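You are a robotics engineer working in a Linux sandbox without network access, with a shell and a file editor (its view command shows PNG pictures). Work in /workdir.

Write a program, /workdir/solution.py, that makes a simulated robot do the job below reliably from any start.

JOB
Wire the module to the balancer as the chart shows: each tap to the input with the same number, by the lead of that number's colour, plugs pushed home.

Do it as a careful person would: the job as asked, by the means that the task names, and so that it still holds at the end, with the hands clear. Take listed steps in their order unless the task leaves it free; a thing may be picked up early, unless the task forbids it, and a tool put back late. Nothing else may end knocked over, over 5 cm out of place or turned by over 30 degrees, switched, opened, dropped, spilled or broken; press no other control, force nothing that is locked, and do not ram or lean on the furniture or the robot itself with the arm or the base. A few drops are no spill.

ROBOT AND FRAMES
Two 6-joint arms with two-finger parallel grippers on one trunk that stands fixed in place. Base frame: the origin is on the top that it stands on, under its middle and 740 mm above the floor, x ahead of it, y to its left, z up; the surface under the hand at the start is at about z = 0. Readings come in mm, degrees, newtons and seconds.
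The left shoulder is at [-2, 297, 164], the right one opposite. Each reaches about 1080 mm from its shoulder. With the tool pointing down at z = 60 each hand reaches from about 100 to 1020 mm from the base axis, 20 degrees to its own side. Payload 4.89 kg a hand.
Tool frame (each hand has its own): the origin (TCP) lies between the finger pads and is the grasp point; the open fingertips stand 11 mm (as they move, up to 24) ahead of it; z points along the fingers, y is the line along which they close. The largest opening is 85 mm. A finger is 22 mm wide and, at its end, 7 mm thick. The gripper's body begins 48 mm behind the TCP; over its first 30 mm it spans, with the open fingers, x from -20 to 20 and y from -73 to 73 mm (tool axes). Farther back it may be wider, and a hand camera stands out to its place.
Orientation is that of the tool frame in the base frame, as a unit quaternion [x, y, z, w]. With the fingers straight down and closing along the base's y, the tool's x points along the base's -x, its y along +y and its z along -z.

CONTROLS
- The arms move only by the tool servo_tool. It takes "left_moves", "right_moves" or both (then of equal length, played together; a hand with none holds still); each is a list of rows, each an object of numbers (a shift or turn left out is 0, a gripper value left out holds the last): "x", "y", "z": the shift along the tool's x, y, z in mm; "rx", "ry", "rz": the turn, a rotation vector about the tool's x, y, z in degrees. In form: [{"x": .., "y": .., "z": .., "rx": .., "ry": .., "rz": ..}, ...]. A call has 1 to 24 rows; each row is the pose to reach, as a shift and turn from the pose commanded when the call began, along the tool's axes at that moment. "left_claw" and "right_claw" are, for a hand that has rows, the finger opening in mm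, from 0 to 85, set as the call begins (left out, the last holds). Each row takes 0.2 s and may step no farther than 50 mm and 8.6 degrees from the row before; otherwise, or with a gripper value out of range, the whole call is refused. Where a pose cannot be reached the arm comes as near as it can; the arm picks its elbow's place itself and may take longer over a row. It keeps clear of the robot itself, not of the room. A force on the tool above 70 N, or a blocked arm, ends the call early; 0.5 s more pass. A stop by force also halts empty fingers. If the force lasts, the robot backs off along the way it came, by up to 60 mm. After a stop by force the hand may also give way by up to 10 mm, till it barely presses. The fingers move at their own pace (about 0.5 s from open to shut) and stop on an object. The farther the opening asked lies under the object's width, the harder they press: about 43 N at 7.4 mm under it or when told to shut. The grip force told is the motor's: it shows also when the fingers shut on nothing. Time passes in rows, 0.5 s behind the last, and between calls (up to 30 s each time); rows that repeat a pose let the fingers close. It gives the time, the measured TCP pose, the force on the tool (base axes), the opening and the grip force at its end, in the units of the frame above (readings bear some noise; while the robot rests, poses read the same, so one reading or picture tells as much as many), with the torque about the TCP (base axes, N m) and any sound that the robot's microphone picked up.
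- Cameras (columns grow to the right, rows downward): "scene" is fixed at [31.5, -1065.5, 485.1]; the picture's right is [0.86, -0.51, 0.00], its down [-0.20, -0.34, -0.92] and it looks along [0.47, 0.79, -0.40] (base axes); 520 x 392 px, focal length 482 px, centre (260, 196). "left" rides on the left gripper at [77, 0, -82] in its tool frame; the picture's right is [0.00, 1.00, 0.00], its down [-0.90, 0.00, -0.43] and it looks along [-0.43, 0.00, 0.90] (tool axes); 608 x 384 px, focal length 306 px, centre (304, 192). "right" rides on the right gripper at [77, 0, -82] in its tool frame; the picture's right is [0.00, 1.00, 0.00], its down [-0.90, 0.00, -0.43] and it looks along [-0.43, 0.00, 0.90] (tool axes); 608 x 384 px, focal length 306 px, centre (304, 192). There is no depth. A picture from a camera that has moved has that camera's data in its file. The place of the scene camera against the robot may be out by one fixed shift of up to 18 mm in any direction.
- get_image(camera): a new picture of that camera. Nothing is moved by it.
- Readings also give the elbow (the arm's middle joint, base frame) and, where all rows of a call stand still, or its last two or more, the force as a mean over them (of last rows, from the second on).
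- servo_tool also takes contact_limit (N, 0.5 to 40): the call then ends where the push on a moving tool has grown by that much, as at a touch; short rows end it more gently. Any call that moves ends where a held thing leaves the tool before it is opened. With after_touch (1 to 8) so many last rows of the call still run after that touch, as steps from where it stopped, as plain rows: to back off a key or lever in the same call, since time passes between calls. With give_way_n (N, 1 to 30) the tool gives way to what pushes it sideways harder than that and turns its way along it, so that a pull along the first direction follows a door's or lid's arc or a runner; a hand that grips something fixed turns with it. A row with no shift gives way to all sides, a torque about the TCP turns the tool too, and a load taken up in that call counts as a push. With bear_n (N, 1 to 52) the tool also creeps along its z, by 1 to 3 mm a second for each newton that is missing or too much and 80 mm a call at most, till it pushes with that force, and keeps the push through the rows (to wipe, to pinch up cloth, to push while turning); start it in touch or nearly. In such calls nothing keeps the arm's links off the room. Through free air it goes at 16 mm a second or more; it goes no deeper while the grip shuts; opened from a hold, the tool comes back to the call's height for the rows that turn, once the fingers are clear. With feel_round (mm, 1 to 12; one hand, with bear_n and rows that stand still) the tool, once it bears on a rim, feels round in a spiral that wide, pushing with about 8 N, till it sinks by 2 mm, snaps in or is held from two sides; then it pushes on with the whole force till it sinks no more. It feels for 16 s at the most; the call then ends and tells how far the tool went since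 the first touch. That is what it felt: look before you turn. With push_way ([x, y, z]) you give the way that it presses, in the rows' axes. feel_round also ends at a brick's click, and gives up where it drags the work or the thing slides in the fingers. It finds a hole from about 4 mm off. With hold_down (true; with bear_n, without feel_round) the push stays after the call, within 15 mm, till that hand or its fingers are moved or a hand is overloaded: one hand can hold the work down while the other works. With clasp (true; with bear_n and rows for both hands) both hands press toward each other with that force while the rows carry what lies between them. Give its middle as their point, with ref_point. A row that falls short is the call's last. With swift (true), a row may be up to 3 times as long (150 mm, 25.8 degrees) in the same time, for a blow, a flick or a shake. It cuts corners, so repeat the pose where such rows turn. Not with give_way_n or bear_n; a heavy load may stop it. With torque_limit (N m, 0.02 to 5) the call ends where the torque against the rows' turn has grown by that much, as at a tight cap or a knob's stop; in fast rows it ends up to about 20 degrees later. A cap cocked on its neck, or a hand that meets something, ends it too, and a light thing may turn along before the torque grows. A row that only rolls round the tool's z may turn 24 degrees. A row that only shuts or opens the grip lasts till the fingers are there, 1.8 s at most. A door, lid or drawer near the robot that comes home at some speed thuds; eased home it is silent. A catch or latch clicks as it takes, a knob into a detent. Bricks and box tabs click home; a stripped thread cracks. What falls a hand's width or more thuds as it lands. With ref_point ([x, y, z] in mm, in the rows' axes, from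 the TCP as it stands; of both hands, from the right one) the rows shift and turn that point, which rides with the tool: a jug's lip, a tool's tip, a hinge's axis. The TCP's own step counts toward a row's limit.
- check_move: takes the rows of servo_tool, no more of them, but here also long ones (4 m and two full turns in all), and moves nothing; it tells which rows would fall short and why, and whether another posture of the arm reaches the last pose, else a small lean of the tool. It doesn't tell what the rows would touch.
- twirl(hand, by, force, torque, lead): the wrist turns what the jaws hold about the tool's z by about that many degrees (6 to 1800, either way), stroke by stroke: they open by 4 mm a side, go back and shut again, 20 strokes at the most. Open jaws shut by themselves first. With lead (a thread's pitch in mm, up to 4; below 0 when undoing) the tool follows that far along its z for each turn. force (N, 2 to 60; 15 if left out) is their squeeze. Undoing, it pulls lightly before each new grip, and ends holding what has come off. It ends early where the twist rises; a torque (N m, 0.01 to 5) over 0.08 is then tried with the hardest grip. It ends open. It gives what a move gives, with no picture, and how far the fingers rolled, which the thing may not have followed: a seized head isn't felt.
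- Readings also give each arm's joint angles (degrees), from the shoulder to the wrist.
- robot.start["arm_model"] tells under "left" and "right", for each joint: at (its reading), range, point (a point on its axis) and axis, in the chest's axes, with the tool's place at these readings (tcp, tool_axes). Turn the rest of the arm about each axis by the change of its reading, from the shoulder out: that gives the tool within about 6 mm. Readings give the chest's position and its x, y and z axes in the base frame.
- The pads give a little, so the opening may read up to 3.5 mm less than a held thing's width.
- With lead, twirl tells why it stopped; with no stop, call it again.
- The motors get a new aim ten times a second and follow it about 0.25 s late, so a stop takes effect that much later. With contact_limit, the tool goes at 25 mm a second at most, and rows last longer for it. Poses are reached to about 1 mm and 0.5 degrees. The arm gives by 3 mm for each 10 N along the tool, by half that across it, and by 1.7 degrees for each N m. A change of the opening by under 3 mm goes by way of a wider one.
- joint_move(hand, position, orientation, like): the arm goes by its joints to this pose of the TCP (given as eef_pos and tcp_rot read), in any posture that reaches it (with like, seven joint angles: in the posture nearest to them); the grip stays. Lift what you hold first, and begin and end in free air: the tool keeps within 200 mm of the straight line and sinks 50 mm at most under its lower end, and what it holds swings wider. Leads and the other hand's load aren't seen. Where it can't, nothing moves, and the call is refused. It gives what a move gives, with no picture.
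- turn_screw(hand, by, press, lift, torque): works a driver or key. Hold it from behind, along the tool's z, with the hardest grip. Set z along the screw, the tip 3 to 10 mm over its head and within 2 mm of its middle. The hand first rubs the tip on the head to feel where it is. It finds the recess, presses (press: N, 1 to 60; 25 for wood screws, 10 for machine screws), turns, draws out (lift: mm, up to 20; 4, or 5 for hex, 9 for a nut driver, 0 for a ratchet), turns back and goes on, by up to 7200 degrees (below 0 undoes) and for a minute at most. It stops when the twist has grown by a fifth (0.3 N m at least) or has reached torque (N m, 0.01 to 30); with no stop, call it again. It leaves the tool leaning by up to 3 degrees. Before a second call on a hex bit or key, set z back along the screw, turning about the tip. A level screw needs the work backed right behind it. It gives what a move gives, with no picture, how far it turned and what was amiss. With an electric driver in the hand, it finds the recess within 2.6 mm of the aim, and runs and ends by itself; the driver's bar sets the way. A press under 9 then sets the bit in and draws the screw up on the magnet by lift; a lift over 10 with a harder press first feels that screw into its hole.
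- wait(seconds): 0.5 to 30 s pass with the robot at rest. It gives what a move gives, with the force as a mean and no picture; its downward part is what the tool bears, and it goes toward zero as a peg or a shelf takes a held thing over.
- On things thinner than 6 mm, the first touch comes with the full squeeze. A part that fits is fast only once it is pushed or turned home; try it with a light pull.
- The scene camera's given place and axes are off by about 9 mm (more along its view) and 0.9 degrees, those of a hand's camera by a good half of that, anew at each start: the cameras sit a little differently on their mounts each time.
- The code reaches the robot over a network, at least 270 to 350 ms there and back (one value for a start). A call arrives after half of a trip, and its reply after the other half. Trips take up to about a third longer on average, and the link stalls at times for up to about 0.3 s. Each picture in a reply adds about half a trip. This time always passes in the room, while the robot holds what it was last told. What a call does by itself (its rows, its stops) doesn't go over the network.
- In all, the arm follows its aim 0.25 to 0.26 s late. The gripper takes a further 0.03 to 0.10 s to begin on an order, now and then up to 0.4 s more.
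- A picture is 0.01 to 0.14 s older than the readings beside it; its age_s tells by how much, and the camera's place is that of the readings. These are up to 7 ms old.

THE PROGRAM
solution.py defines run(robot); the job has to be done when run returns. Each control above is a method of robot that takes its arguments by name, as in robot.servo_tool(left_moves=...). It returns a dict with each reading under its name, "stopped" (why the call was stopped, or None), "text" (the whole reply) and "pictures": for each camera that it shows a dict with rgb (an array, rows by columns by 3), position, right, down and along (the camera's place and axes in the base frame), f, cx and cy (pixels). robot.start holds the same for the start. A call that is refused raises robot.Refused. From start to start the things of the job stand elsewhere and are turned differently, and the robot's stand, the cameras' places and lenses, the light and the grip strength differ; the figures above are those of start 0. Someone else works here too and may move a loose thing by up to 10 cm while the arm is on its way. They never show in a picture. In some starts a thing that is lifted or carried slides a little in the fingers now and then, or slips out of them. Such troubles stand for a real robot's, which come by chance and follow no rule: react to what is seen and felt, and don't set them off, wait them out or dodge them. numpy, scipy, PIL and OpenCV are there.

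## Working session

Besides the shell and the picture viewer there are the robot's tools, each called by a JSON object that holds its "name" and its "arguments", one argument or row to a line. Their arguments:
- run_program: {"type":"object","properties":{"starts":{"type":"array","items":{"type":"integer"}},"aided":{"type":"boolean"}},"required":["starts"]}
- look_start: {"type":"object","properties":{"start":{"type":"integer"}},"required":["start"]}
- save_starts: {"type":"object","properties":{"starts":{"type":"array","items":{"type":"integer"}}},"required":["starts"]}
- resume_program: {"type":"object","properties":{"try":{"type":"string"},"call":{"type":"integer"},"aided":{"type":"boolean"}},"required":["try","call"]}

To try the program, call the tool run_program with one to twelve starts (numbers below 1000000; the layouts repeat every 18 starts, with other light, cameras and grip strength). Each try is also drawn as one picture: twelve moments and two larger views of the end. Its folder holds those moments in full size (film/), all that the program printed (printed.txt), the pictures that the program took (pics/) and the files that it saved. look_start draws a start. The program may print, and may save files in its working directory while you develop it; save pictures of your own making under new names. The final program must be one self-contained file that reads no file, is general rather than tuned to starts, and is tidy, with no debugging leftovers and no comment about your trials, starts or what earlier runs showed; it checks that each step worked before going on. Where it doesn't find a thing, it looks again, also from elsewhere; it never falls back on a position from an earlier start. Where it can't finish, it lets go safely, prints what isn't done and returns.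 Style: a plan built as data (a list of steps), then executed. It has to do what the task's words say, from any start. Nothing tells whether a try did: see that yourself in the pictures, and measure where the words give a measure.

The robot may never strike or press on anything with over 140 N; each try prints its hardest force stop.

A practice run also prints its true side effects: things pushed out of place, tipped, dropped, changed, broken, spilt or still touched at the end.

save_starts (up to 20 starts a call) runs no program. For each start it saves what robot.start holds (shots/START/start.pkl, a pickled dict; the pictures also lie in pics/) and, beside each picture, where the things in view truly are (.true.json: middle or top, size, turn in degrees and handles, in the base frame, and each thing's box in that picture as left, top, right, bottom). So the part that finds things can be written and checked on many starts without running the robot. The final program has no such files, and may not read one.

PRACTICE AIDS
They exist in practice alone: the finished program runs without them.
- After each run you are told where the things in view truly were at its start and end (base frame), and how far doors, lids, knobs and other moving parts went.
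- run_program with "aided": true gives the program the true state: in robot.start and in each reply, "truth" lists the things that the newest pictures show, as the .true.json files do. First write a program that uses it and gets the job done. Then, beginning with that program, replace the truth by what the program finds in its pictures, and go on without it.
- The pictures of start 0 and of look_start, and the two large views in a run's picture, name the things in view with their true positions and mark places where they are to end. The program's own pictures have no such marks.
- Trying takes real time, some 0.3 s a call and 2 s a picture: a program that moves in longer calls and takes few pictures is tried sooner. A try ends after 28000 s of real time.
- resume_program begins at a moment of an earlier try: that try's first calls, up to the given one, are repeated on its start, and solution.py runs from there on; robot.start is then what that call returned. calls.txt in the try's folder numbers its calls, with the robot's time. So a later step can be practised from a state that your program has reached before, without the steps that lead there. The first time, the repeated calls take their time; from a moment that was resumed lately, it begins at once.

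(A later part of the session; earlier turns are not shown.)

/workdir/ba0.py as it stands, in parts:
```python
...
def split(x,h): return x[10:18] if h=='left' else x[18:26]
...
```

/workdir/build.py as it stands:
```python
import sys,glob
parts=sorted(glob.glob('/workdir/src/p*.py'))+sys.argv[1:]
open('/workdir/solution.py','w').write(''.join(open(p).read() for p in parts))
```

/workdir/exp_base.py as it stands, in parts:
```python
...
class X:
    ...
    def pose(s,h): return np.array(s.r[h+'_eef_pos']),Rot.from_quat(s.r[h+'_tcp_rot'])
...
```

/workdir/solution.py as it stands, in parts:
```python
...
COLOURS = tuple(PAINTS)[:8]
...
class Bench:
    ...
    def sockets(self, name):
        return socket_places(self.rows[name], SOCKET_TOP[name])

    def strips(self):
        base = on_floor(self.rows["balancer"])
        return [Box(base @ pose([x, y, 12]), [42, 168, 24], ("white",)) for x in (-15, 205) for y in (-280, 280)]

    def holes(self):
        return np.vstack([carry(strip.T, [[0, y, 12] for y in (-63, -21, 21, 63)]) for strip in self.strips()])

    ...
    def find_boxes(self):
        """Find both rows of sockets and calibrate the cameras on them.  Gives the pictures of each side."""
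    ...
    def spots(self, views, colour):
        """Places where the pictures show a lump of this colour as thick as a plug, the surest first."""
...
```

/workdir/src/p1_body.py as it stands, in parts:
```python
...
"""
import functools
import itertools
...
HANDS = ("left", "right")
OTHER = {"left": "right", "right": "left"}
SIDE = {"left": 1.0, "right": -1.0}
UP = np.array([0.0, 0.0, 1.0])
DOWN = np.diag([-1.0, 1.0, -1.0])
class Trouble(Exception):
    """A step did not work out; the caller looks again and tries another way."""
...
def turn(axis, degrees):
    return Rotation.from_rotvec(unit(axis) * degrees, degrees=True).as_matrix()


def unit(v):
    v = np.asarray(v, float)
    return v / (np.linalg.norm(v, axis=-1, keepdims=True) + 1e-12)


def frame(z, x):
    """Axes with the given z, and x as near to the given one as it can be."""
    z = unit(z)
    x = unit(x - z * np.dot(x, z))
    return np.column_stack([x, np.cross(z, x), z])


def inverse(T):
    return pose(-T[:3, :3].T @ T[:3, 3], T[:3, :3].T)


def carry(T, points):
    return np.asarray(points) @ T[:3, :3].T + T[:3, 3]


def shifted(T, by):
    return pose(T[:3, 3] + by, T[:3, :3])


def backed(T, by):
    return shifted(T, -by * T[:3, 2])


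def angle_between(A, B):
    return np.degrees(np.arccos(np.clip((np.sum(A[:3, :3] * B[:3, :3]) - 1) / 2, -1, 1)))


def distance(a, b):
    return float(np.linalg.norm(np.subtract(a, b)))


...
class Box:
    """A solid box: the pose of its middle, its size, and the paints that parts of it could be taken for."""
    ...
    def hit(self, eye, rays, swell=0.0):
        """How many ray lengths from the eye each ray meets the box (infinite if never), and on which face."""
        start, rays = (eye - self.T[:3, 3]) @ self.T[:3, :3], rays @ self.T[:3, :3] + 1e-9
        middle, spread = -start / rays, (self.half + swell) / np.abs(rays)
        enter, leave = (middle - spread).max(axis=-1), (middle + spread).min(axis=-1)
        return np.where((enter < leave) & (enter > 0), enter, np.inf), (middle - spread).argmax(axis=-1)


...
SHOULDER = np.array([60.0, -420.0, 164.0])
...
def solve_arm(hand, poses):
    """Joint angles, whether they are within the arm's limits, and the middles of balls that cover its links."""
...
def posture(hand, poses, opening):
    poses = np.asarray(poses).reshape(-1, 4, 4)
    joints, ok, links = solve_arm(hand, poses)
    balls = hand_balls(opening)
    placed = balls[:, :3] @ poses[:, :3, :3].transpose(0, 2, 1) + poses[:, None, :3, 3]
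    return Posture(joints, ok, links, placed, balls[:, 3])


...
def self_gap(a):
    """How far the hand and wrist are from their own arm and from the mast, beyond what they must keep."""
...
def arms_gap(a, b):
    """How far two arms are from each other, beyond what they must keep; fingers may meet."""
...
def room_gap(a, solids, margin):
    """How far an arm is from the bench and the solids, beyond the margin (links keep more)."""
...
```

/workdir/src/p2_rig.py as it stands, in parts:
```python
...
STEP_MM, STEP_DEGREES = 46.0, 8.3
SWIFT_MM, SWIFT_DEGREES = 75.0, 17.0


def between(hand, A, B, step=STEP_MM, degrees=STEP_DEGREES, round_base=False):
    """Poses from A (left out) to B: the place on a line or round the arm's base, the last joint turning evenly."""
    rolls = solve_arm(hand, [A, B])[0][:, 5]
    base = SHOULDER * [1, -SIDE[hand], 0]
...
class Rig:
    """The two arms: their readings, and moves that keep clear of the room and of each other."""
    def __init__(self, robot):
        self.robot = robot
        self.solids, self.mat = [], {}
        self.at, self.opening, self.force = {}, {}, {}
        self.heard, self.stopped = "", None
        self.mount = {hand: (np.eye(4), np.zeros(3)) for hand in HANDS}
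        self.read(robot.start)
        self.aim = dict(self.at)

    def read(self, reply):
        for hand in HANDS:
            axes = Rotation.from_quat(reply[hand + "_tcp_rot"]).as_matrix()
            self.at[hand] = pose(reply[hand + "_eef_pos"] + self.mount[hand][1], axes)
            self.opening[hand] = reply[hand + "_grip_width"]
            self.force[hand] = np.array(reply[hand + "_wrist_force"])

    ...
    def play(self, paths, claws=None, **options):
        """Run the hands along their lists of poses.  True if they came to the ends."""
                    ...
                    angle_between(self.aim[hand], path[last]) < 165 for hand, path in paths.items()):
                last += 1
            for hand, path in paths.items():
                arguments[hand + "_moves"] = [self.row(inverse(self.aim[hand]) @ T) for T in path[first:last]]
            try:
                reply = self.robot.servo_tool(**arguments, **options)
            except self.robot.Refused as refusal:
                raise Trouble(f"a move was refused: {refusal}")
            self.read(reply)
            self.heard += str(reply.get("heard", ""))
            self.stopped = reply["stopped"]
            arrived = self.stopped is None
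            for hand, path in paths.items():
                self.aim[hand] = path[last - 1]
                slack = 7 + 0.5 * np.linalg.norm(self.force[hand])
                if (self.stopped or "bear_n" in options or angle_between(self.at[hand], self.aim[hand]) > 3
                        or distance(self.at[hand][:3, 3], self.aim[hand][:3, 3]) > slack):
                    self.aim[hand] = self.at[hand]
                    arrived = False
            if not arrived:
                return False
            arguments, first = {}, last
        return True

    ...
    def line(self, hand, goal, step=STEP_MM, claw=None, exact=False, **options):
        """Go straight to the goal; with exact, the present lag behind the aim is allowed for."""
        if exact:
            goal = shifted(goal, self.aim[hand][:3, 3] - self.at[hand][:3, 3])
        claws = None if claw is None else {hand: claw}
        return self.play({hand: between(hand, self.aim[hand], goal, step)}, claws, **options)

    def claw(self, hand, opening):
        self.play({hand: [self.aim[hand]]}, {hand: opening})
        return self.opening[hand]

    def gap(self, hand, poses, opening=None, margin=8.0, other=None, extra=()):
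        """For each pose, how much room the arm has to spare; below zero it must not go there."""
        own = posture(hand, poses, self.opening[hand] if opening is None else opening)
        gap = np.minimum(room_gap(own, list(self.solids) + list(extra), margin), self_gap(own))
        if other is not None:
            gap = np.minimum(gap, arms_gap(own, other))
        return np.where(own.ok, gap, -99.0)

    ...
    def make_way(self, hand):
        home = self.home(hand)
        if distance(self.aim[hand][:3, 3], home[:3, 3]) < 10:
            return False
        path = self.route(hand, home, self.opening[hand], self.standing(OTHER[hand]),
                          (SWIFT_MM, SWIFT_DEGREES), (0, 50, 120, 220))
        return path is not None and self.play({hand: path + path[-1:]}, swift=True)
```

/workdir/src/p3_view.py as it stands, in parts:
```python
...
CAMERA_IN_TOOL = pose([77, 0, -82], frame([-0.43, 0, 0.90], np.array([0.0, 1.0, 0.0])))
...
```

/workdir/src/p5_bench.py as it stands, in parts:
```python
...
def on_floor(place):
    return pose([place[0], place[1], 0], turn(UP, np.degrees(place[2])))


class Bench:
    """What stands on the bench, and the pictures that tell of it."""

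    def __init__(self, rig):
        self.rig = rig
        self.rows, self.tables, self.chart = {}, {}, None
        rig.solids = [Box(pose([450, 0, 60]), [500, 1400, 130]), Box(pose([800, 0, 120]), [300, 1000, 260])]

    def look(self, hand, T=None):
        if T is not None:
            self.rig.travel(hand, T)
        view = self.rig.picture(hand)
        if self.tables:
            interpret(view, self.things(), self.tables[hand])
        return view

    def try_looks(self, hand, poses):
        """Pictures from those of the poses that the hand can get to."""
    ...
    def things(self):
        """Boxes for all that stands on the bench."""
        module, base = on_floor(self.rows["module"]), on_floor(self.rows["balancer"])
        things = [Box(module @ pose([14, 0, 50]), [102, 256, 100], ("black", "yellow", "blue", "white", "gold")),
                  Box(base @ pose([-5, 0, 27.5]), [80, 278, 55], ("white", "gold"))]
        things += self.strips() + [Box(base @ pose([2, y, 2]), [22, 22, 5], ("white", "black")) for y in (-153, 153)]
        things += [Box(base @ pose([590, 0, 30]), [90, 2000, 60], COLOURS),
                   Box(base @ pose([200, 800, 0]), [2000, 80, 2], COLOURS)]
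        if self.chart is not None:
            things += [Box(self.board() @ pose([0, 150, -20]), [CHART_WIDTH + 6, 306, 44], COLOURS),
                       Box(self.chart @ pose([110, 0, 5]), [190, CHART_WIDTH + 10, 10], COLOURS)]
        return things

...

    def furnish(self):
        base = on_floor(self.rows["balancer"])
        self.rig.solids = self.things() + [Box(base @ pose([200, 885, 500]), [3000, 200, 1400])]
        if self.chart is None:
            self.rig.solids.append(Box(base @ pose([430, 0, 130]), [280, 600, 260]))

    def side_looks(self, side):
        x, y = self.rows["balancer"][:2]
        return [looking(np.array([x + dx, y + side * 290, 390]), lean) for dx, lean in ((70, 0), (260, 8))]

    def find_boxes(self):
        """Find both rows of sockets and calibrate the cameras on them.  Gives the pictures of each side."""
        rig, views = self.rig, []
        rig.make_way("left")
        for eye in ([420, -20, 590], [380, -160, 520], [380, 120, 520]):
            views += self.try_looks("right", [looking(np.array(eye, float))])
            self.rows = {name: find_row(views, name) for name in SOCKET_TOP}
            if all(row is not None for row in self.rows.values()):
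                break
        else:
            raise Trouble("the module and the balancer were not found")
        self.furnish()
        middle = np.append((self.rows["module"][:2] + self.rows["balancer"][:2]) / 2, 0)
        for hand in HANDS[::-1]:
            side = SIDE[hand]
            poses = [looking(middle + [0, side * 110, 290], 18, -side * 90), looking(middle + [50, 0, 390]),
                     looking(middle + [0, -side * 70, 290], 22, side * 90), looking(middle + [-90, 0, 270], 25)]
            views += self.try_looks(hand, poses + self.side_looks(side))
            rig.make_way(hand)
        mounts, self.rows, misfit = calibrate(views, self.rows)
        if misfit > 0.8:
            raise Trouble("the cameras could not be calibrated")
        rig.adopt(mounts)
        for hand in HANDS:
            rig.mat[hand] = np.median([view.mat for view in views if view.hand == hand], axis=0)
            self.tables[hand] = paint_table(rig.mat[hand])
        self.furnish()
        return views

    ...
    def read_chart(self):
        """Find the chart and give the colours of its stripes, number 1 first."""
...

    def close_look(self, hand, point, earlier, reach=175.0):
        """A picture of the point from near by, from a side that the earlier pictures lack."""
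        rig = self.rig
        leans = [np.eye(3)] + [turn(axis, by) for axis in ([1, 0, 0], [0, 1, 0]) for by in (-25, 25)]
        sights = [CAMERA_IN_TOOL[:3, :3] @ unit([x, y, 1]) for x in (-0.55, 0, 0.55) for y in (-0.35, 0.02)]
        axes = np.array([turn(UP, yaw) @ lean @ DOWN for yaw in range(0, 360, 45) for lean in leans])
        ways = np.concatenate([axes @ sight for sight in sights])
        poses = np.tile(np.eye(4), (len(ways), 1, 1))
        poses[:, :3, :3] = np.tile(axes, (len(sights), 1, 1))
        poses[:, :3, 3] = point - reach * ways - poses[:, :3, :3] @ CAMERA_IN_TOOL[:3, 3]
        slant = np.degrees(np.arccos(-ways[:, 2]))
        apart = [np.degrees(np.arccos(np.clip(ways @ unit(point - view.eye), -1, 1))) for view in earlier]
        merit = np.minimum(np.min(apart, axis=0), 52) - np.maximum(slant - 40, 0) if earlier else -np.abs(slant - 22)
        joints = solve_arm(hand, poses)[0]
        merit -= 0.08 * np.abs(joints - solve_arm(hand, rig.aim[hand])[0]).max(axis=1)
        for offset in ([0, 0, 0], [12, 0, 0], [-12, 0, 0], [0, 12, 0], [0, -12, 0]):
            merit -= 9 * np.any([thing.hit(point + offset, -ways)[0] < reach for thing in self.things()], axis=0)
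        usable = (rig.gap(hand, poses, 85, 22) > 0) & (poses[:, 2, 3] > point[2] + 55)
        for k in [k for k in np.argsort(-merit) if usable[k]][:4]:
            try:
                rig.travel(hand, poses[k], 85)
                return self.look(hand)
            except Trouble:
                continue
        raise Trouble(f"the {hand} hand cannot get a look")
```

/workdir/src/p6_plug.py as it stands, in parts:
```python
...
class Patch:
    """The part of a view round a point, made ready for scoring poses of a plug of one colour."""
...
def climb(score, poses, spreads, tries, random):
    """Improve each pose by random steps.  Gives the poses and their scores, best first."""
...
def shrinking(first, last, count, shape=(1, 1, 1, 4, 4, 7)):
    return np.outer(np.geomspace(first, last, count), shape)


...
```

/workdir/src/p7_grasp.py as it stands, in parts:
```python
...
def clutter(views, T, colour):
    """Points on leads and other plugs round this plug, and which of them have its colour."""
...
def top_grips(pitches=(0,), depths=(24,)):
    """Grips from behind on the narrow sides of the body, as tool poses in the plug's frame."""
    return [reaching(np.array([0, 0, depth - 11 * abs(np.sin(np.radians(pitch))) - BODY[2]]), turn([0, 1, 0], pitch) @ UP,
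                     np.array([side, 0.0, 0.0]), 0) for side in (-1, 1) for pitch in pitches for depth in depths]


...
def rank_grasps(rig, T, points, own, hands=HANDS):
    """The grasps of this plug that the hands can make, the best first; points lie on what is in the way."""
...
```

View /workdir/v/a.png

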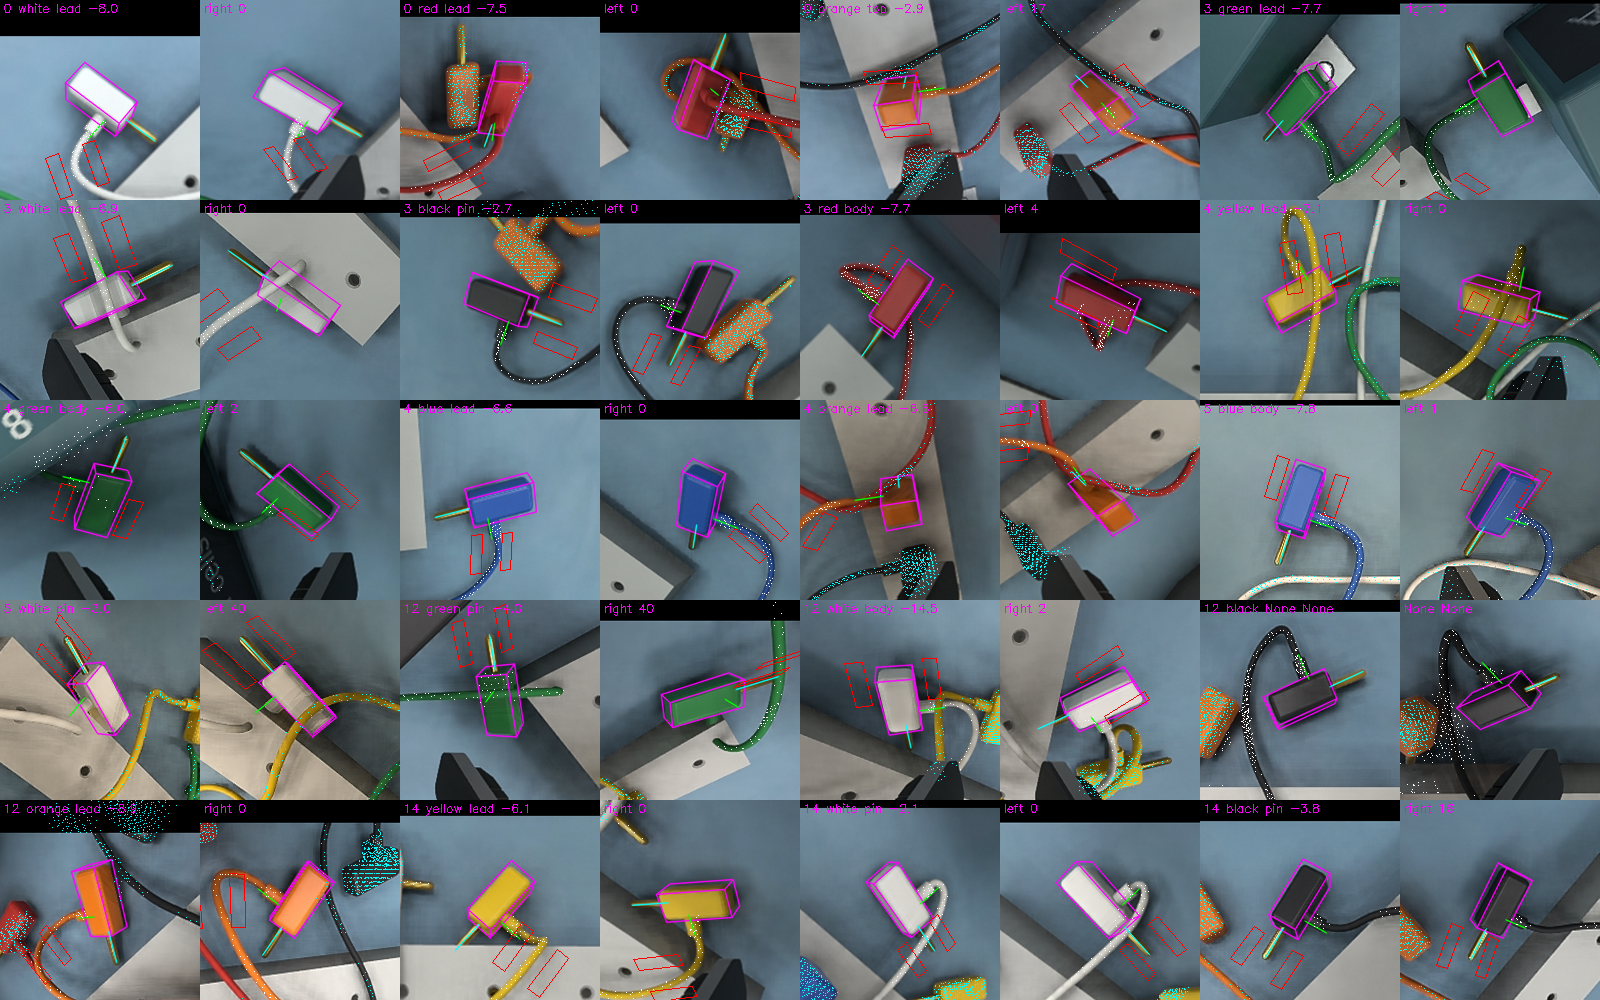

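```bash
cd /workdir
python3 - <<'EOF'
s=open('src/p2_rig.py').read()
s=s.replace('''        self.solids, self.mat = [], {}
''','''        self.solids, self.loose, self.mat, self.holding = [], [], {}, set()
''')
s=s.replace('''            goal = shifted(goal, self.aim[hand][:3, 3] - self.at[hand][:3, 3])
''','''            goal = goal @ inverse(self.at[hand]) @ self.aim[hand]
''')
a=s.index('    def gap(self')
s=s[:a]+'''    def gap(self, hand, poses, opening=None, margin=8.0, other=None):
        """For each pose, how much room the arm has to spare; below zero it must not go there."""
        own = posture(hand, poses, self.opening[hand] if opening is None else opening)
        gap = np.minimum(room_gap(own, self.solids, margin), self_gap(own))
        if other is not None:
            gap = np.minimum(gap, arms_gap(own, other))
        return np.where(own.ok, gap, -99.0)

    def headroom(self, hand, poses, opening):
        """For each pose, how far the hand is above the space where loose leads and plugs may be."""
        own = posture(hand, poses, opening)
        return np.min([(space.gap(own.hand) - own.radii).min(axis=1) for space in self.loose], axis=0)

    def standing(self, hand):
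        return posture(hand, self.aim[hand], self.opening[hand])

    def route(self, hand, goal, opening, steps, clearance=0.0, anchor=None):
        """A clear path to the goal that keeps above the loose leads, and within a lead's length of the anchor."""
        start, other = self.aim[hand], self.standing(OTHER[hand])
        widest = max(opening, self.opening[hand])
        tightest = self.gap(hand, [start, goal], widest, other=other).min()
        allowed = min(0.0, tightest - 1.0) if tightest > -12 else 0.0
        ends = []
        for T in (start, goal):
            raised = [shifted(T, UP * by) for by in range(0, 260, 10)]
            ends.append(raised[np.argmax(self.headroom(hand, raised, widest) > clearance + 2)])
        top = max(T[2, 3] for T in ends)
        ways = [ends] + [[shifted(T, UP * (top + rise - T[2, 3])) for T in ends] for rise in (0, 30, 70, 130, 220)]
        if anchor is None:
            ways += [[backed(ends[0], 70), T, backed(ends[1], 70)] for T in PARKING[hand][:3]]
            ways += [[ends[0], T, ends[1]] for T in PARKING[hand][:3]]
        for way, round_base in itertools.product(ways, (False, True)):
            over = [T for a, b in zip(way, way[1:]) for T in between(hand, a, b, 20, 10, round_base)]
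            whole = np.array(between(hand, start, way[0], 20, 10) + over + between(hand, way[-1], goal, 20, 10))
            if anchor is not None:
                spans = np.linalg.norm(whole[:, :3, 3] - anchor, axis=1)
                if spans.max() > max(LEASH, spans[0] + 15):
                    continue
            if (self.headroom(hand, over, widest).min() > clearance - 6
                    and self.gap(hand, whole, widest, other=other).min() >= allowed):
                stops = [start] + way + [goal]
                legs = [(a, b) for a, b in zip(stops, stops[1:]) if np.abs(a - b).max() > 1e-6] or [(start, goal)]
                return [T for a, b in legs for T in between(hand, a, b, *steps, round_base)]
        return None

    def find_way(self, hand, goal, opening, *terms):
        """A route to the goal; the other hand, if it is in the way and empty, is parked first."""
        path = self.route(hand, goal, opening, *terms)
        if path is None and OTHER[hand] not in self.holding and self.gap(hand, goal, opening, -2)[0] > 0:
            self.park(OTHER[hand], between(hand, self.aim[hand], goal, 80, 30))
            path = self.route(hand, goal, opening, *terms)
        if path is None:
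            raise Trouble(f"the {hand} hand finds no clear way")
        return path

    def travel(self, hand, goal, claw=None):
        """Take an empty hand to the goal."""
        path = self.find_way(hand, goal, self.opening[hand] if claw is None else claw, (SWIFT_MM, SWIFT_DEGREES))
        if not self.play({hand: path + path[-1:]}, None if claw is None else {hand: claw}, swift=True):
            raise Trouble(f"the {hand} hand did not get there ({self.stopped})")

    def park(self, hand, wanted):
        """Take an empty hand well away from the poses that are wanted for the other one."""
        other, places = posture(OTHER[hand], wanted, 85), [self.aim[hand]] + PARKING[hand]
        merit = np.array([min(arms_gap(posture(hand, T, 85), other).min(), 140)
                          - 0.05 * distance(T[:3, 3], self.aim[hand][:3, 3]) for T in places])
        for k in itertools.takewhile(lambda k: k > 0, np.argsort(-merit)):
            path = self.route(hand, places[k], self.opening[hand], (SWIFT_MM, SWIFT_DEGREES))
            if path is not None:
                self.play({hand: path + path[-1:]}, swift=True)
                return
'''
s=s.replace('''SWIFT_MM, SWIFT_DEGREES = 75.0, 17.0
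''','''SWIFT_MM, SWIFT_DEGREES = 75.0, 17.0
LEASH = 335.0
PARKING = {hand: [pose([x, SIDE[hand] * y, z], DOWN) for x, y, z in
                  ((400, 370, 380), (400, 520, 380), (430, 220, 400), (330, 660, 380), (130, 760, 380), (560, 640, 420))]
           for hand in HANDS}
''')
open('src/p2_rig.py','w').write(s)

s=open('src/p5_bench.py').read()
s=s.replace('''Box(pose([800, 0, 120]), [300, 1000, 260])]
''','''Box(pose([800, 0, 120]), [300, 1000, 260])]
        rig.loose = rig.solids
''')
s=s.replace('''("black", "yellow", "blue", "white", "gold")''','''("black", "yellow", "blue", "white")''').replace('''("white", "gold"))]''','''("white",))]''')
s=s.replace('''        if self.chart is None:
            self.rig.solids.append''','''        self.rig.loose = [Box(base, [3000, 3000, 100]), Box(base @ pose([95, 0, 0]), [290, 760, 140]),
                          Box(base @ pose([50, 0, 0]), [200, 300, 240]), Box(module @ pose([-20, 0, 0]), [190, 290, 310])]
        if self.chart is None:
            self.rig.solids.append''').replace('''    def furnish(self):
        base = on_floor(self.rows["balancer"])
''','''    def furnish(self):
        module, base = on_floor(self.rows["module"]), on_floor(self.rows["balancer"])
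''')
s=s.replace('''        rig.make_way("left")
''','''        rig.travel("left", PARKING["left"][0])
''').replace('''            views += self.try_looks(hand, poses + self.side_looks(side))
            rig.make_way(hand)
''','''            rig.park(OTHER[hand], poses)
            views += self.try_looks(hand, poses + self.side_looks(side))
''')
a=s.index('    def close_look')
s=s[:a]+'''    def near_look(self, hand, point, wish, reach=185.0):
        """A picture of the point from near by; wish rates the directions of sight."""
        rig = self.rig
        leans = [np.eye(3)] + [turn(axis, by) for axis in ([1, 0, 0], [0, 1, 0]) for by in (-42, -22, 22, 42)]
        sights = [CAMERA_IN_TOOL[:3, :3] @ unit([x, y, 1]) for x in (-0.55, 0, 0.55) for y in (-0.35, 0.02)]
        axes = np.array([turn(UP, yaw) @ lean @ DOWN for yaw in range(0, 360, 45) for lean in leans])
        ways = np.concatenate([axes @ sight for sight in sights])
        poses = np.tile(np.eye(4), (len(ways), 1, 1))
        poses[:, :3, :3] = np.tile(axes, (len(sights), 1, 1))
        poses[:, :3, 3] = point - reach * ways - poses[:, :3, :3] @ CAMERA_IN_TOOL[:3, 3]
        merit = wish(ways) - 0.08 * np.abs(solve_arm(hand, poses)[0] - solve_arm(hand, rig.aim[hand])[0]).max(axis=1)
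        for offset in ([0, 0, 0], [12, 0, 0], [-12, 0, 0], [0, 12, 0], [0, -12, 0]):
            merit -= 9 * np.any([thing.hit(point + offset, -ways)[0] < reach for thing in self.things()], axis=0)
        other = rig.standing(OTHER[hand]) if OTHER[hand] in rig.holding else None
        headroom = rig.headroom(hand, poses, 85)
        usable = (rig.gap(hand, poses, 85, 20, other) > 0) & (headroom > -25) & (ways[:, 2] < -0.2)
        for k in [k for k in np.argsort(-merit - 1.5 * np.minimum(headroom, 0)) if usable[k]][:4]:
            try:
                rig.travel(hand, poses[k], 85)
                return self.look(hand)
            except Trouble:
                continue
        raise Trouble(f"the {hand} hand cannot get a look")

    def close_look(self, point, earlier):
        """A picture of the point from a side that the earlier pictures lack."""
        def wish(ways):
            slant = np.degrees(np.arccos(-ways[:, 2]))
            apart = [np.degrees(np.arccos(np.clip(ways @ unit(point - view.eye), -1, 1))) for view in earlier]
            return np.minimum(np.min(apart, axis=0), 52) - np.maximum(slant - 40, 0) if earlier else -np.abs(slant - 22)

        hand = earlier[-1].hand if earlier else nearest_hand(point)
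        for hand, reach in itertools.product((hand, OTHER[hand]), (185.0, 240.0)):
            try:
                return self.near_look(hand, point, wish, reach)
            except Trouble:
                continue
        raise Trouble("no hand can get a close look")
'''
s=s.replace('''class Bench:''','''def nearest_hand(point):
    """The hand that is best placed to work at this point."""
    return min(HANDS, key=lambda hand: abs(distance(point[:2], SHOULDER[:2] * [1, -SIDE[hand]]) - 470))


class Bench:''')
open('src/p5_bench.py','w').write(s)

s=open('src/p6_plug.py').read()
s+='''

PINCHED = {"pin": np.array([[0, 0, 19], [0, 0, 33]]), "top": np.array([[-7, 0, -14], [7, 0, -14], [0, 0, 8]])}


def fit_held(views, colour, tool, grip, kind):
    """The pose of a held plug in the tool's frame, starting from the grip as last known, and how well it fits."""
    random = np.random.default_rng(1)
    patches = [Patch(view, colour, carry(tool @ grip, [0, 0, 9])) for view in views]
    pinched = carry(grip, PINCHED[kind]).mean(axis=0)

    def score(grips, blur=1.1):
        points = PINCHED[kind] @ grips[:, :3, :3].transpose(0, 2, 1) + grips[:, None, :3, 3]
        strain = 25 * (points[..., 1] ** 2).sum(axis=1) + 5 * np.linalg.norm(points.mean(axis=1) - pinched, axis=1)
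        turned = np.degrees(np.arccos(np.clip(((grips[:, :3, :3] * grip[:3, :3]).sum(axis=(1, 2)) - 1) / 2, -1, 1)))
        return sum(patch.score(tool @ grips, blur)[0] for patch in patches) - strain - 0.5 * turned

    rolls = range(-165, 181, 15) if kind == "pin" else [0]
    grips = np.array([pose(pinched + [x, 0, z], turn([0, 1, 0], pitch)) @ pose(-pinched) @ grip @ pose(axes=turn(UP, roll))
                      for pitch in range(-48, 49, 8) for roll in rolls for x, z in ((0, 0), (-4, 0), (4, 0), (0, 4), (0, 9))])
    shape = (1, 1, 1, 3, 3, 6) if kind == "pin" else (1, 0.4, 1, 1, 4, 1)
    grips = np.concatenate([grip[None], grips[np.argsort(-score(grips, 2.4))[:9]]])
    grips, _ = climb(score, grips, shrinking(2, 0.5, 8, shape), 20, random)
    (best, *_), _ = climb(score, grips[:2], shrinking(0.6, 0.12, 9, shape), 60, random)
    found, ideal = np.sum([patch.score((tool @ best)[None], 1.1) for patch in patches], axis=0)[:, 0]
    return best, found / (ideal + 100)
'''
open('src/p6_plug.py','w').write(s)
EOF
grep -n "heard" -r runs/008*/printed.txt | head -3; ls runs | head -50 | tr '\n' ' '; cat exp_base.py | head -40
```

```text
19:41.6 ins l [ 443.7 -235.4  137.4] e [-1.  -1.1 13.1] 0.7 F [-3.2, -0.5, 2.4] w 12.8 42.8 stopped in row 10 (left hand): the force on the tool changed by as much as was asked; the commanded pose now lies on the row's line, as far along as the tool got ['heard: snap']
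40:heard: snap
003_start0 004_start0 005_start0 005_start13 005_start2 005_start9 006_start0 007_start0 008_start0 009_start0 009_start1 009_start10 009_start11 009_start2 009_start3 009_start4 009_start5 009_start6 009_start7 009_start8 009_start9 010_start0 010_start12 010_start14 010_start15 010_start16 010_start17 010_start3 010_start4 010_start5 010_start7 import numpy as np, pickle, json, time, os
from scipy.spatial.transform import Rotation as Rot
D=Rot.from_quat([0,1,0,0])
def rz(a): return Rot.from_euler('z',a,degrees=True)
def ry(a): return Rot.from_euler('y',a,degrees=True)
def rx(a): return Rot.from_euler('x',a,degrees=True)
class X:
    def __init__(s,robot):
        s.robot=robot; s.r=robot.start if 'left_eef_pos' in robot.start else robot.wait(seconds=.5); s.cmd={h:s.pose(h) for h in ('left','right')}; s.shots=[]
    def pose(s,h): return np.array(s.r[h+'_eef_pos']),Rot.from_quat(s.r[h+'_tcp_rot'])
    def go(s,h,p=None,R=None,claw=None,step=40,hold=0,tag='',**k):
        p0,R0=s.cmd[h]; p=p0 if p is None else np.array(p,float); R=R0 if R is None else R
        d=R0.inv().apply(p-p0); rv=(R0.inv()*R).as_rotvec(degrees=True)
        n=int(max(1,np.ceil(np.linalg.norm(d)/step),np.ceil(np.linalg.norm(rv)/8.4)))
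        rows=[dict(zip(['x','y','z','rx','ry','rz'],map(float,np.r_[d,rv]*min(1,(i+1)/n)))) for i in range(n+hold)]
        if claw is not None: k[h+'_claw']=claw
        r=s.robot.servo_tool(**{h+'_moves':rows},**k); s.r=r
        s.cmd[h]=(p,R); m,Rm=s.pose(h)
        extra=[l for l in r['text'].split('\n') if not l.startswith(('t:','left','right','chest','stops so','hardest','stopped'))]
        print(f"{r['t']:.1f}",tag,h[0],np.round(m,1),'e',np.round(m-p,1),round(np.degrees((Rm*R.inv()).magnitude()),1),'F',r[h+'_wrist_force'],'w',r[h+'_grip_width'],r[h+'_grip_force'],r['stopped'] or '',extra or '')
        if r['stopped'] or 'short' in r['text'] or 'bear_n' in k: s.cmd[h]=(m,Rm)
        return r
    def fix(s,h,p,R=None):
        m,Rm=s.pose(h); c,Rc=s.cmd[h]
        return s.go(h,c+np.array(p)-m,Rc if R is None else R*Rm.inv()*Rc,tag='fix')
    def pic(s,h):
        r=s.robot.get_image(camera=h)
        s.shots.append(dict(h=h,pic=r['pictures'][h],r={k:v for k,v in s.r.items() if k!='pictures'},truth=r.get('truth')))
        pickle.dump(s.shots,open('shots.pkl','wb'))
def sock(box,i):
    x,y,z,a={'m':(447.4,-187.9,100.3,-0.059),'b':(276.1,-198.8,54.9,0.001)}[box]
    return np.array([x-np.sin(a)*31*(4.5-i),y+np.cos(a)*31*(4.5-i),z])
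```

```bash
cd /workdir && python3 - <<'EOF'
s=open('src/p2_rig.py').read()
a=s.index('            self.read(reply)\n            self.heard'); b=s.index('            if not arrived:')
s=s[:a]+'''            self.read(reply)
            self.heard += "".join(line for line in reply["text"].splitlines() if line.startswith("heard"))
            self.stopped = reply["stopped"]
            arrived = self.stopped is None
            for hand, path in paths.items():
                at, goal = self.at[hand], path[last - 1]
                off = max(distance(at[:3, 3], goal[:3, 3]) - 0.5 * np.linalg.norm(self.force[hand]), 3 * angle_between(at, goal))
                arrived &= off < 14
                if self.stopped and angle_between(self.aim[hand], goal) < 1 and angle_between(at, goal) < 2:
                    self.aim[hand] = pose(at[:3, 3], goal[:3, :3])
                else:
                    self.aim[hand] = at if self.stopped or off > 4 or "bear_n" in options else goal
'''+s[b:]
open('src/p2_rig.py','w').write(s)
EOF
cat > src/p8_hands.py <<'EOF'


# ---------------------------------------------------------------- handling

CARRY_LIMIT, PUSH_LIMIT, HOVER, RELEASE = 9.0, 22.0, 48.0, 20.5
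SLOW = (STEP_MM, STEP_DEGREES)
Socket = namedtuple("Socket", "box number")


class Handler:
    """Takes, passes, carries and seats one plug at a time."""

    def __init__(self, rig, bench):
        self.rig, self.bench = rig, bench
        self.hand = self.kind = self.colour = self.grip = self.anchor = None

    def plug(self):
        return self.rig.at[self.hand] @ self.grip

    def seated(self, socket, yaw=0.0):
        """The pose of a plug that is home in this socket, with its boot toward the other box."""
        inward = np.degrees(self.bench.rows[socket.box][2]) + 180 * (socket.box == "module")
        return pose(self.bench.sockets(socket.box)[socket.number] + UP * BODY[2], turn(UP, inward + yaw + 180) @ DOWN)

    def seating(self, hand, grip, socket):
        """The yaw at which this hand can seat a plug that it holds like this, and the cost; None if there is none."""
        for yaw, cost in ((0, 0), (-12, 1), (12, 1), (180, 6), (168, 7), (192, 7)):
            tool = self.seated(socket, yaw) @ inverse(grip)
            if self.rig.gap(hand, [tool, shifted(tool, UP * (HOVER + 20))], RELEASE, 1).min() > 0:
                return yaw, cost
        return None

    def shut(self, hand, kind):
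        low, high = WIDTHS[kind]
        return low < self.rig.claw(hand, 0) < high

    def check_hold(self):
        if not WIDTHS[self.kind][0] - 0.5 < self.rig.opening[self.hand] < WIDTHS[self.kind][1] + 1:
            raise Trouble(f"the plug slipped in the {self.hand} hand")

    def approach(self, hand, goal, slack):
        """Move in along the fingers, gently.  False if something was in the way."""
        rig = self.rig
        if rig.line(hand, backed(goal, 12), contact_limit=7):
            rig.line(hand, goal, 3.5, exact=True, contact_limit=6)
        return distance(rig.at[hand][:3, 3], goal[:3, 3]) < slack

    def withdraw(self, hand, opening, by=55):
        self.rig.claw(hand, opening)
        self.rig.line(hand, backed(self.rig.aim[hand], by), 25)

    def take(self, grasp, T, colour, anchor):
        """Pick the plug up; anchor is where the other end of its lead is held fast, if it is."""
        rig, hand = self.rig, grasp.hand
        rig.travel(hand, backed(grasp.T, 48), grasp.opening)
        if not self.approach(hand, grasp.T, 2.5 if grasp.kind == "pin" else 5):
            self.withdraw(hand, grasp.opening)
            raise Trouble("the fingers met something on the way in")
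        tool = rig.at[hand]
        if not self.shut(hand, grasp.kind):
            width = rig.opening[hand]
            self.withdraw(hand, grasp.opening)
            raise Trouble(f"the fingers shut to {width} mm")
        self.hand, self.kind, self.colour, self.anchor = hand, grasp.kind, colour, anchor
        self.grip = self.centred(inverse(tool) @ T, grasp.kind)
        rig.holding.add(hand)
        out = -T[:3, 2] if T[2, 2] < -0.9 else UP
        if not rig.line(hand, shifted(rig.aim[hand], 32 * out), 8, contact_limit=PUSH_LIMIT):
            self.check_hold()
            raise Trouble("the plug does not come up")

    @staticmethod
    def centred(grip, kind):
        """The grip once the pads have squared the plug up between them."""
        if kind not in PINCHED:
            return grip
        middle = PINCHED[kind].mean(axis=0)
        x = np.cross([0, np.sign(grip[1, 1]), 0], grip[:3, 2]) if kind == "top" else grip[:3, 0]
        axes = frame(grip[:3, 2] * [1, 0, 1], x)
        return pose(carry(grip, middle) * [1, 0, 1] - axes @ middle, axes)

    def carry_to(self, goal):
        rig, hand = self.rig, self.hand
        arrived = rig.play({hand: rig.find_way(hand, goal, rig.opening[hand], SLOW, 25, self.anchor)}, contact_limit=CARRY_LIMIT)
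        self.check_hold()
        if not arrived:
            raise Trouble("the lead is caught")

    def measure(self, views):
        """Find anew how the plug sits in the fingers."""
        self.grip, quality = fit_held(views, self.colour, self.rig.at[self.hand], self.grip, self.kind)
        if quality < 0.2:
            raise Trouble("the plug is not seen in the hand")

    def receiving_grips(self, hand, socket):
        """The grips from behind (tool in the plug's frame) with which this hand can seat the plug, with their costs."""
        ways = [(grip, self.seating(hand, inverse(grip), socket)) for grip in top_grips()]
        return [(grip, way[1] + 2.0 * (grip[0, 0] > 0)) for grip, way in ways if way is not None]

    def meetings(self, socket):
        """Poses of the plug in the air at which the other hand can take it over, the best first."""
        rig, giver, taker = self.rig, self.hand, OTHER[self.hand]
        target, here = self.seated(socket)[:3, 3], self.plug()[:3, 3]
        x, y = self.bench.rows["balancer"][:2]
        upright = frame(UP, self.grip[2, :3]).T
        axes = np.array([frame(turn(UP, 90 * SIDE[giver] + heading) @ turn([0, 1, 0], slope) @ [1, 0, 0], -UP) @ upright
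                         for heading in range(-60, 61, 20) for slope in (35, 45, 55)])
        places = np.array(list(itertools.product(x + np.array([20, 95, 170]), y + np.arange(-300, 301, 60), (140, 185, 230))))
        cost = np.linalg.norm(places - here, axis=1) + np.linalg.norm(places - target, axis=1) + 0.6 * places[:, 2]
        cost += 2 * np.maximum((places[:, 1] - target[1]) * np.sign(target[1] - here[1]), 0)
        usable = np.min([space.gap(places) for space in rig.loose], axis=0) > 55
        if self.anchor is not None:
            usable &= np.linalg.norm(places - self.anchor, axis=1) < LEASH - 45
        found, grips = [], self.receiving_grips(taker, socket)
        for k in [k for k in np.argsort(cost) if usable[k]]:
            poses = np.array([pose(places[k], turned) for turned in axes])
            tools = poses @ inverse(self.grip)
            giving, gaps = posture(giver, tools, 17), rig.gap(giver, tools, 17, 15)
            swing = np.abs(giving.joints[:, 5] - rig.standing(giver).joints[0, 5])
            for grip, extra in grips:
                room = np.min([gaps] + [rig.gap(taker, poses @ grip @ pose([0, 0, -by]), 40, 15, giving) for by in (0, 75)], axis=0)
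                costs = cost[k] + 40 * extra + 0.2 * swing + 100 * np.abs(poses[:, 2, 2] + 0.707) - 8 * np.minimum(room, 12)
                found += [(costs[n], poses[n], grip) for n in np.argsort(costs) if room[n] > 0][:1]
            if len(found) >= 12:
                break
        return [option[1:] for option in sorted(found, key=lambda option: option[0])]

    def hand_over(self, socket):
        """Pass the plug, held by its pin, to the other hand, which takes it from behind."""
        rig, bench, giver, taker = self.rig, self.bench, self.hand, OTHER[self.hand]
        for meeting, grip in self.meetings(socket)[:5]:
            try:
                rig.find_way(giver, meeting @ inverse(self.grip), 4, SLOW, 25, self.anchor)
                break
            except Trouble:
                continue
        else:
            raise Trouble("there is no place to hand the plug over")
        self.carry_to(meeting @ inverse(self.grip))
        views = [bench.look(giver)]
        for _ in range(3):
            standby = backed(self.plug() @ grip, 70)
            rig.travel(taker, standby, 40)
            views.append(bench.look(taker))
            self.measure(views)
            grips = [(cost + 0.05 * angle_between(self.plug() @ way, standby), way) for way, cost in self.receiving_grips(taker, socket)
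                     if rig.gap(taker, [backed(self.plug() @ way, by) for by in (0, 35, 70)], 40, 5, rig.standing(giver)).min() > -3]
            if not grips:
                raise Trouble("the other hand cannot reach the plug")
            grip = min(grips, key=lambda option: option[0])[1]
            if angle_between(self.plug() @ grip, standby) < 20:
                break
        T = self.plug()
        rig.line(taker, backed(T @ grip, 40), 20)
        reached, tool = self.approach(taker, T @ grip, 3), rig.at[taker]
        if not (reached and self.shut(taker, "top")):
            self.withdraw(taker, 40, 70)
            raise Trouble("the other hand did not get hold of the plug")
        self.hand, self.kind, self.grip = taker, "top", self.centred(inverse(tool) @ T, "top")
        rig.holding ^= {giver, taker}
        self.withdraw(giver, 22, 70)
        self.check_hold()

    def inspect(self):
        """Measure the grip with the hand's own camera and, from the side, with the other one."""
        hand, T = self.hand, self.plug()
        views = [self.bench.look(hand)]
        with contextlib.suppress(Trouble):
            views.append(self.bench.near_look(OTHER[hand], carry(T, [0, 0, 25]),
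                                              lambda ways: 80 * np.minimum(np.abs(ways @ T[:3, 1]), 0.78), 200.0))
        self.measure(views)
        return views

    def insert(self, socket):
        """Carry the plug, held from behind, to its socket and push it home."""
        rig, hand = self.rig, self.hand
        for _ in range(3):
            way = self.seating(hand, self.grip, socket)
            if way is None:
                raise Trouble(f"the {hand} hand cannot reach the socket")
            home = self.seated(socket, way[0])
            self.carry_to(shifted(home, UP * (HOVER + 18)) @ inverse(self.grip))
            self.inspect()
            if self.push_home(home):
                self.let_go(RELEASE)
                return home
            rig.line(hand, shifted(rig.aim[hand], UP * (home[2, 3] + HOVER + 18 - self.plug()[2, 3])), 10)
            self.check_hold()
        raise Trouble("the plug does not go in")

    def push_home(self, home):
        rig, hand = self.rig, self.hand
        tool = home @ inverse(self.grip)
        if not (rig.line(hand, shifted(tool, UP * 30), exact=True, contact_limit=CARRY_LIMIT)
                and rig.line(hand, shifted(tool, UP * 21), 4, exact=True, contact_limit=CARRY_LIMIT)):
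            return False
        rig.line(hand, shifted(rig.aim[hand], UP * -31), 3, contact_limit=PUSH_LIMIT)
        return "snap" in rig.heard and self.plug()[2, 3] < home[2, 3] + 2.5

    def let_go(self, opening):
        rig, hand = self.rig, self.hand
        self.hand = None
        rig.holding.discard(hand)
        self.withdraw(hand, opening)
EOF
sed -i 's/^import functools/import contextlib\nimport functools/' src/p1_body.py
cat > hooks.py <<'EOF'


import pickle, time, sys
np.set_printoptions(precision=1, suppress=True, linewidth=200)
LOG = open('log.txt', 'w', buffering=1); STATE = dict(t=0, truth=[], n=0, calls=0, tag='')
def log(*a): print(f"{STATE['t']:.0f}#{STATE['calls']}", *[round(float(x), 2) if isinstance(x, (float, np.floating)) else x for x in a], file=LOG)
def pack(v, tag):
    d = {k: x for k, x in v.__dict__.items() if k not in ('shares', 'known_depth', 'faces', 'rgb')}; d['png'] = cv2.imencode('.png', v.rgb)[1]; d['tag'] = tag; return d
class Spy:
    def __init__(s, robot): s.robot, s.start, s.Refused = robot, robot.start, robot.Refused
    def __getattr__(s, name):
        def call(**k):
            r = getattr(s.robot, name)(**k); STATE['calls'] += 1; STATE['t'] = r.get('t', STATE['t'])
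            if r.get('truth'): STATE['truth'] = r['truth']
            extra = [l[:230] for l in r['text'].split('\n') if l and not l.startswith(('t:', 'left', 'right', 'chest', 'stops so', 'hardest'))]
            if name != 'get_image' and extra:
                h = 'left' if 'left_moves' in k else 'right'
                log('   .', h[0], np.array(r[h + '_eef_pos']), 'F', r[h + '_wrist_force'], 'w', r[h + '_grip_width'], *[e.replace('the force on the tool changed by as much as was asked', 'LIMIT').split('; the commanded')[0] for e in extra])
            return r
        return call
def true_near(T, colour):
    c = carry(T, [0, 0, 9]); tr = STATE['truth']; tr = tr if isinstance(tr, list) else tr.get('things', [])
    P = [np.array(x['centre']) for x in tr if x['name'].startswith(colour + ' plug')]
    P = [p - c for p in P if distance(p, c) < 25]
    return ('true-est', P[0]) if P else ()
_look = Bench.look
def look(self, hand, T=None):
    v = _look(self, hand, T); v.n = STATE['n']; STATE['n'] += 1
    with open(f'view{v.n:03d}.pkl', 'wb') as f: pickle.dump(pack(v, STATE['tag']), f)
    return v
Bench.look = look
_fit_held = fit_held
def fit_held(views, colour, tool, grip, kind):
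    g, q = _fit_held(views, colour, tool, grip, kind)
    log('  held', colour, kind, [v.n for v in views], 'q', q, 'tip moved', carry(g, [0, 0, 34]) - carry(grip, [0, 0, 34]), 'deg', angle_between(g, grip), *true_near(tool @ g, colour))
    with open('fits.pkl', 'ab') as f: pickle.dump(dict(what='held', views=[v.n for v in views], colour=colour, tool=tool, grip=grip, kind=kind, T=tool @ g, q=q), f)
    return g, q
_fit_plug = fit_plug
def fit_plug(views, colour, point, things, holes):
    fit = _fit_plug(views, colour, point, things, holes)
    log('  fit', colour, [v.n for v in views], fit.T[:3, 3], 'q', fit.quality, 'lead', fit.lead, 'pin z', fit.T[2, 2], 'boot z', fit.T[2, 0], *true_near(fit.T, colour))
    with open('fits.pkl', 'ab') as f: pickle.dump(dict(what='fit', views=[v.n for v in views], colour=colour, point=point, T=fit.T, q=fit.quality), f)
    return fit
_furnish = Bench.furnish
def furnish(self):
    _furnish(self); pickle.dump(dict(rows=self.rows, chart=self.chart, mounts=self.rig.mount, mat=self.rig.mat), open('bench.pkl', 'wb'))
Bench.furnish = furnish
EOF
cat > e3.py <<'EOF'

def run(robot):
    robot=Spy(robot); rig=Rig(robot); b=Bench(rig); H=Handler(rig,b)
    b.find_boxes(); log(b.read_chart(), b.rows)
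    sv=b.try_looks('left',b.side_looks(1))
    for c in COLOURS[:4]:
        sp=[p for p,_ in b.spots(sv,c)[:2] if np.linalg.norm(b.holes()-p,axis=1).min()<30 and p[2]>25]
        if sp: break
    V=[]
    for _ in range(3): V.append(b.close_look(sp[0],V))
    f=fit_plug(V,c,b.spots(V,c,2)[0][0],b.things(),b.holes())
    S=Socket('balancer' if f.T[0,3]<b.rows['balancer'][0]+100 else 'module',COLOURS.index(c))
    G=[g for g in rank_grasps(rig,f.T,*clutter(V,f.T,c)) if g.kind=='top' and (H.seating(g.hand,inverse(g.T)@f.T,S) or (0,9))[1]<2]
    g=G[0]; log(c,S,g.hand,g.merit); H.take(g,f.T,c,None); h=g.hand
    home=H.seated(S,H.seating(h,H.grip,S)[0])
    H.carry_to(shifted(home, UP * (HOVER + 18)) @ inverse(H.grip)); H.inspect(); H.measure([b.look(h)]); H.inspect()
    for dx,dy,tilt in [(0,0,0),(1,0,0),(-1,0,0),(0,1,0),(0,-1,0),(1.7,0,0),(-1.7,0,0),(0,1.7,0),(0,-1.7,0),(2.5,0,0),(-2.5,0,0),(0,2.5,0),(0,-2.5,0),(3.5,0,0),(0,-3.5,0),(0,0,4),(0,0,-8)]:
        tip=carry(home,[0,0,16]); T=pose(tip+[dx,dy,0],turn([0,1,0],tilt))@pose(-tip)@home
        ok=H.push_home(T); log('TRY',dx,dy,tilt,ok,H.plug()[:3,3]-home[:3,3],rig.force[h])
        if not ok and H.plug()[2,3]>home[2,3]+12:
            rig.line(h,shifted(rig.aim[h],UP*3)); rig.play({h:[rig.aim[h]]*2},bear_n=18,feel_round=4); log('  FEEL',H.plug()[:3,3]-home[:3,3],rig.force[h],rig.heard)
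        rig.line(h,shifted(rig.aim[h],UP*(home[2,3]+HOVER+18-H.plug()[2,3])),10)
        if (dx,dy) in [(0,0),(0,-1),(0,-1.7),(0,-2.5),(0,-3.5)]: H.inspect()
    log(H.push_home(home)); H.let_go(RELEASE)
    # are the module and the strips loose?
    m=on_floor(b.rows['module'])
    for T,way in [(m@pose([-56,0,100],DOWN),m[:3,0]),(b.strips()[3].T@pose([40,40,22],DOWN),np.array([-1.,0,0])),(b.strips()[1].T@pose([-40,60,22],DOWN),np.array([1.,0,0]))]:
        h=nearest_hand(T[:3,3]); 
        try:
            rig.travel(h,shifted(T,UP*60),0); rig.line(h,T,contact_limit=6); rig.line(h,shifted(T,way*25),3,contact_limit=30); log('PUSH',rig.at[h][:3,3]-T[:3,3],rig.force[h]); rig.line(h,T); rig.line(h,shifted(T,UP*60))
        except Trouble as t: log(t)
EOF
python3 build.py hooks.py e3.py && python3 -c "import ast;ast.parse(open('solution.py').read())"
```

```text
(no output)
```

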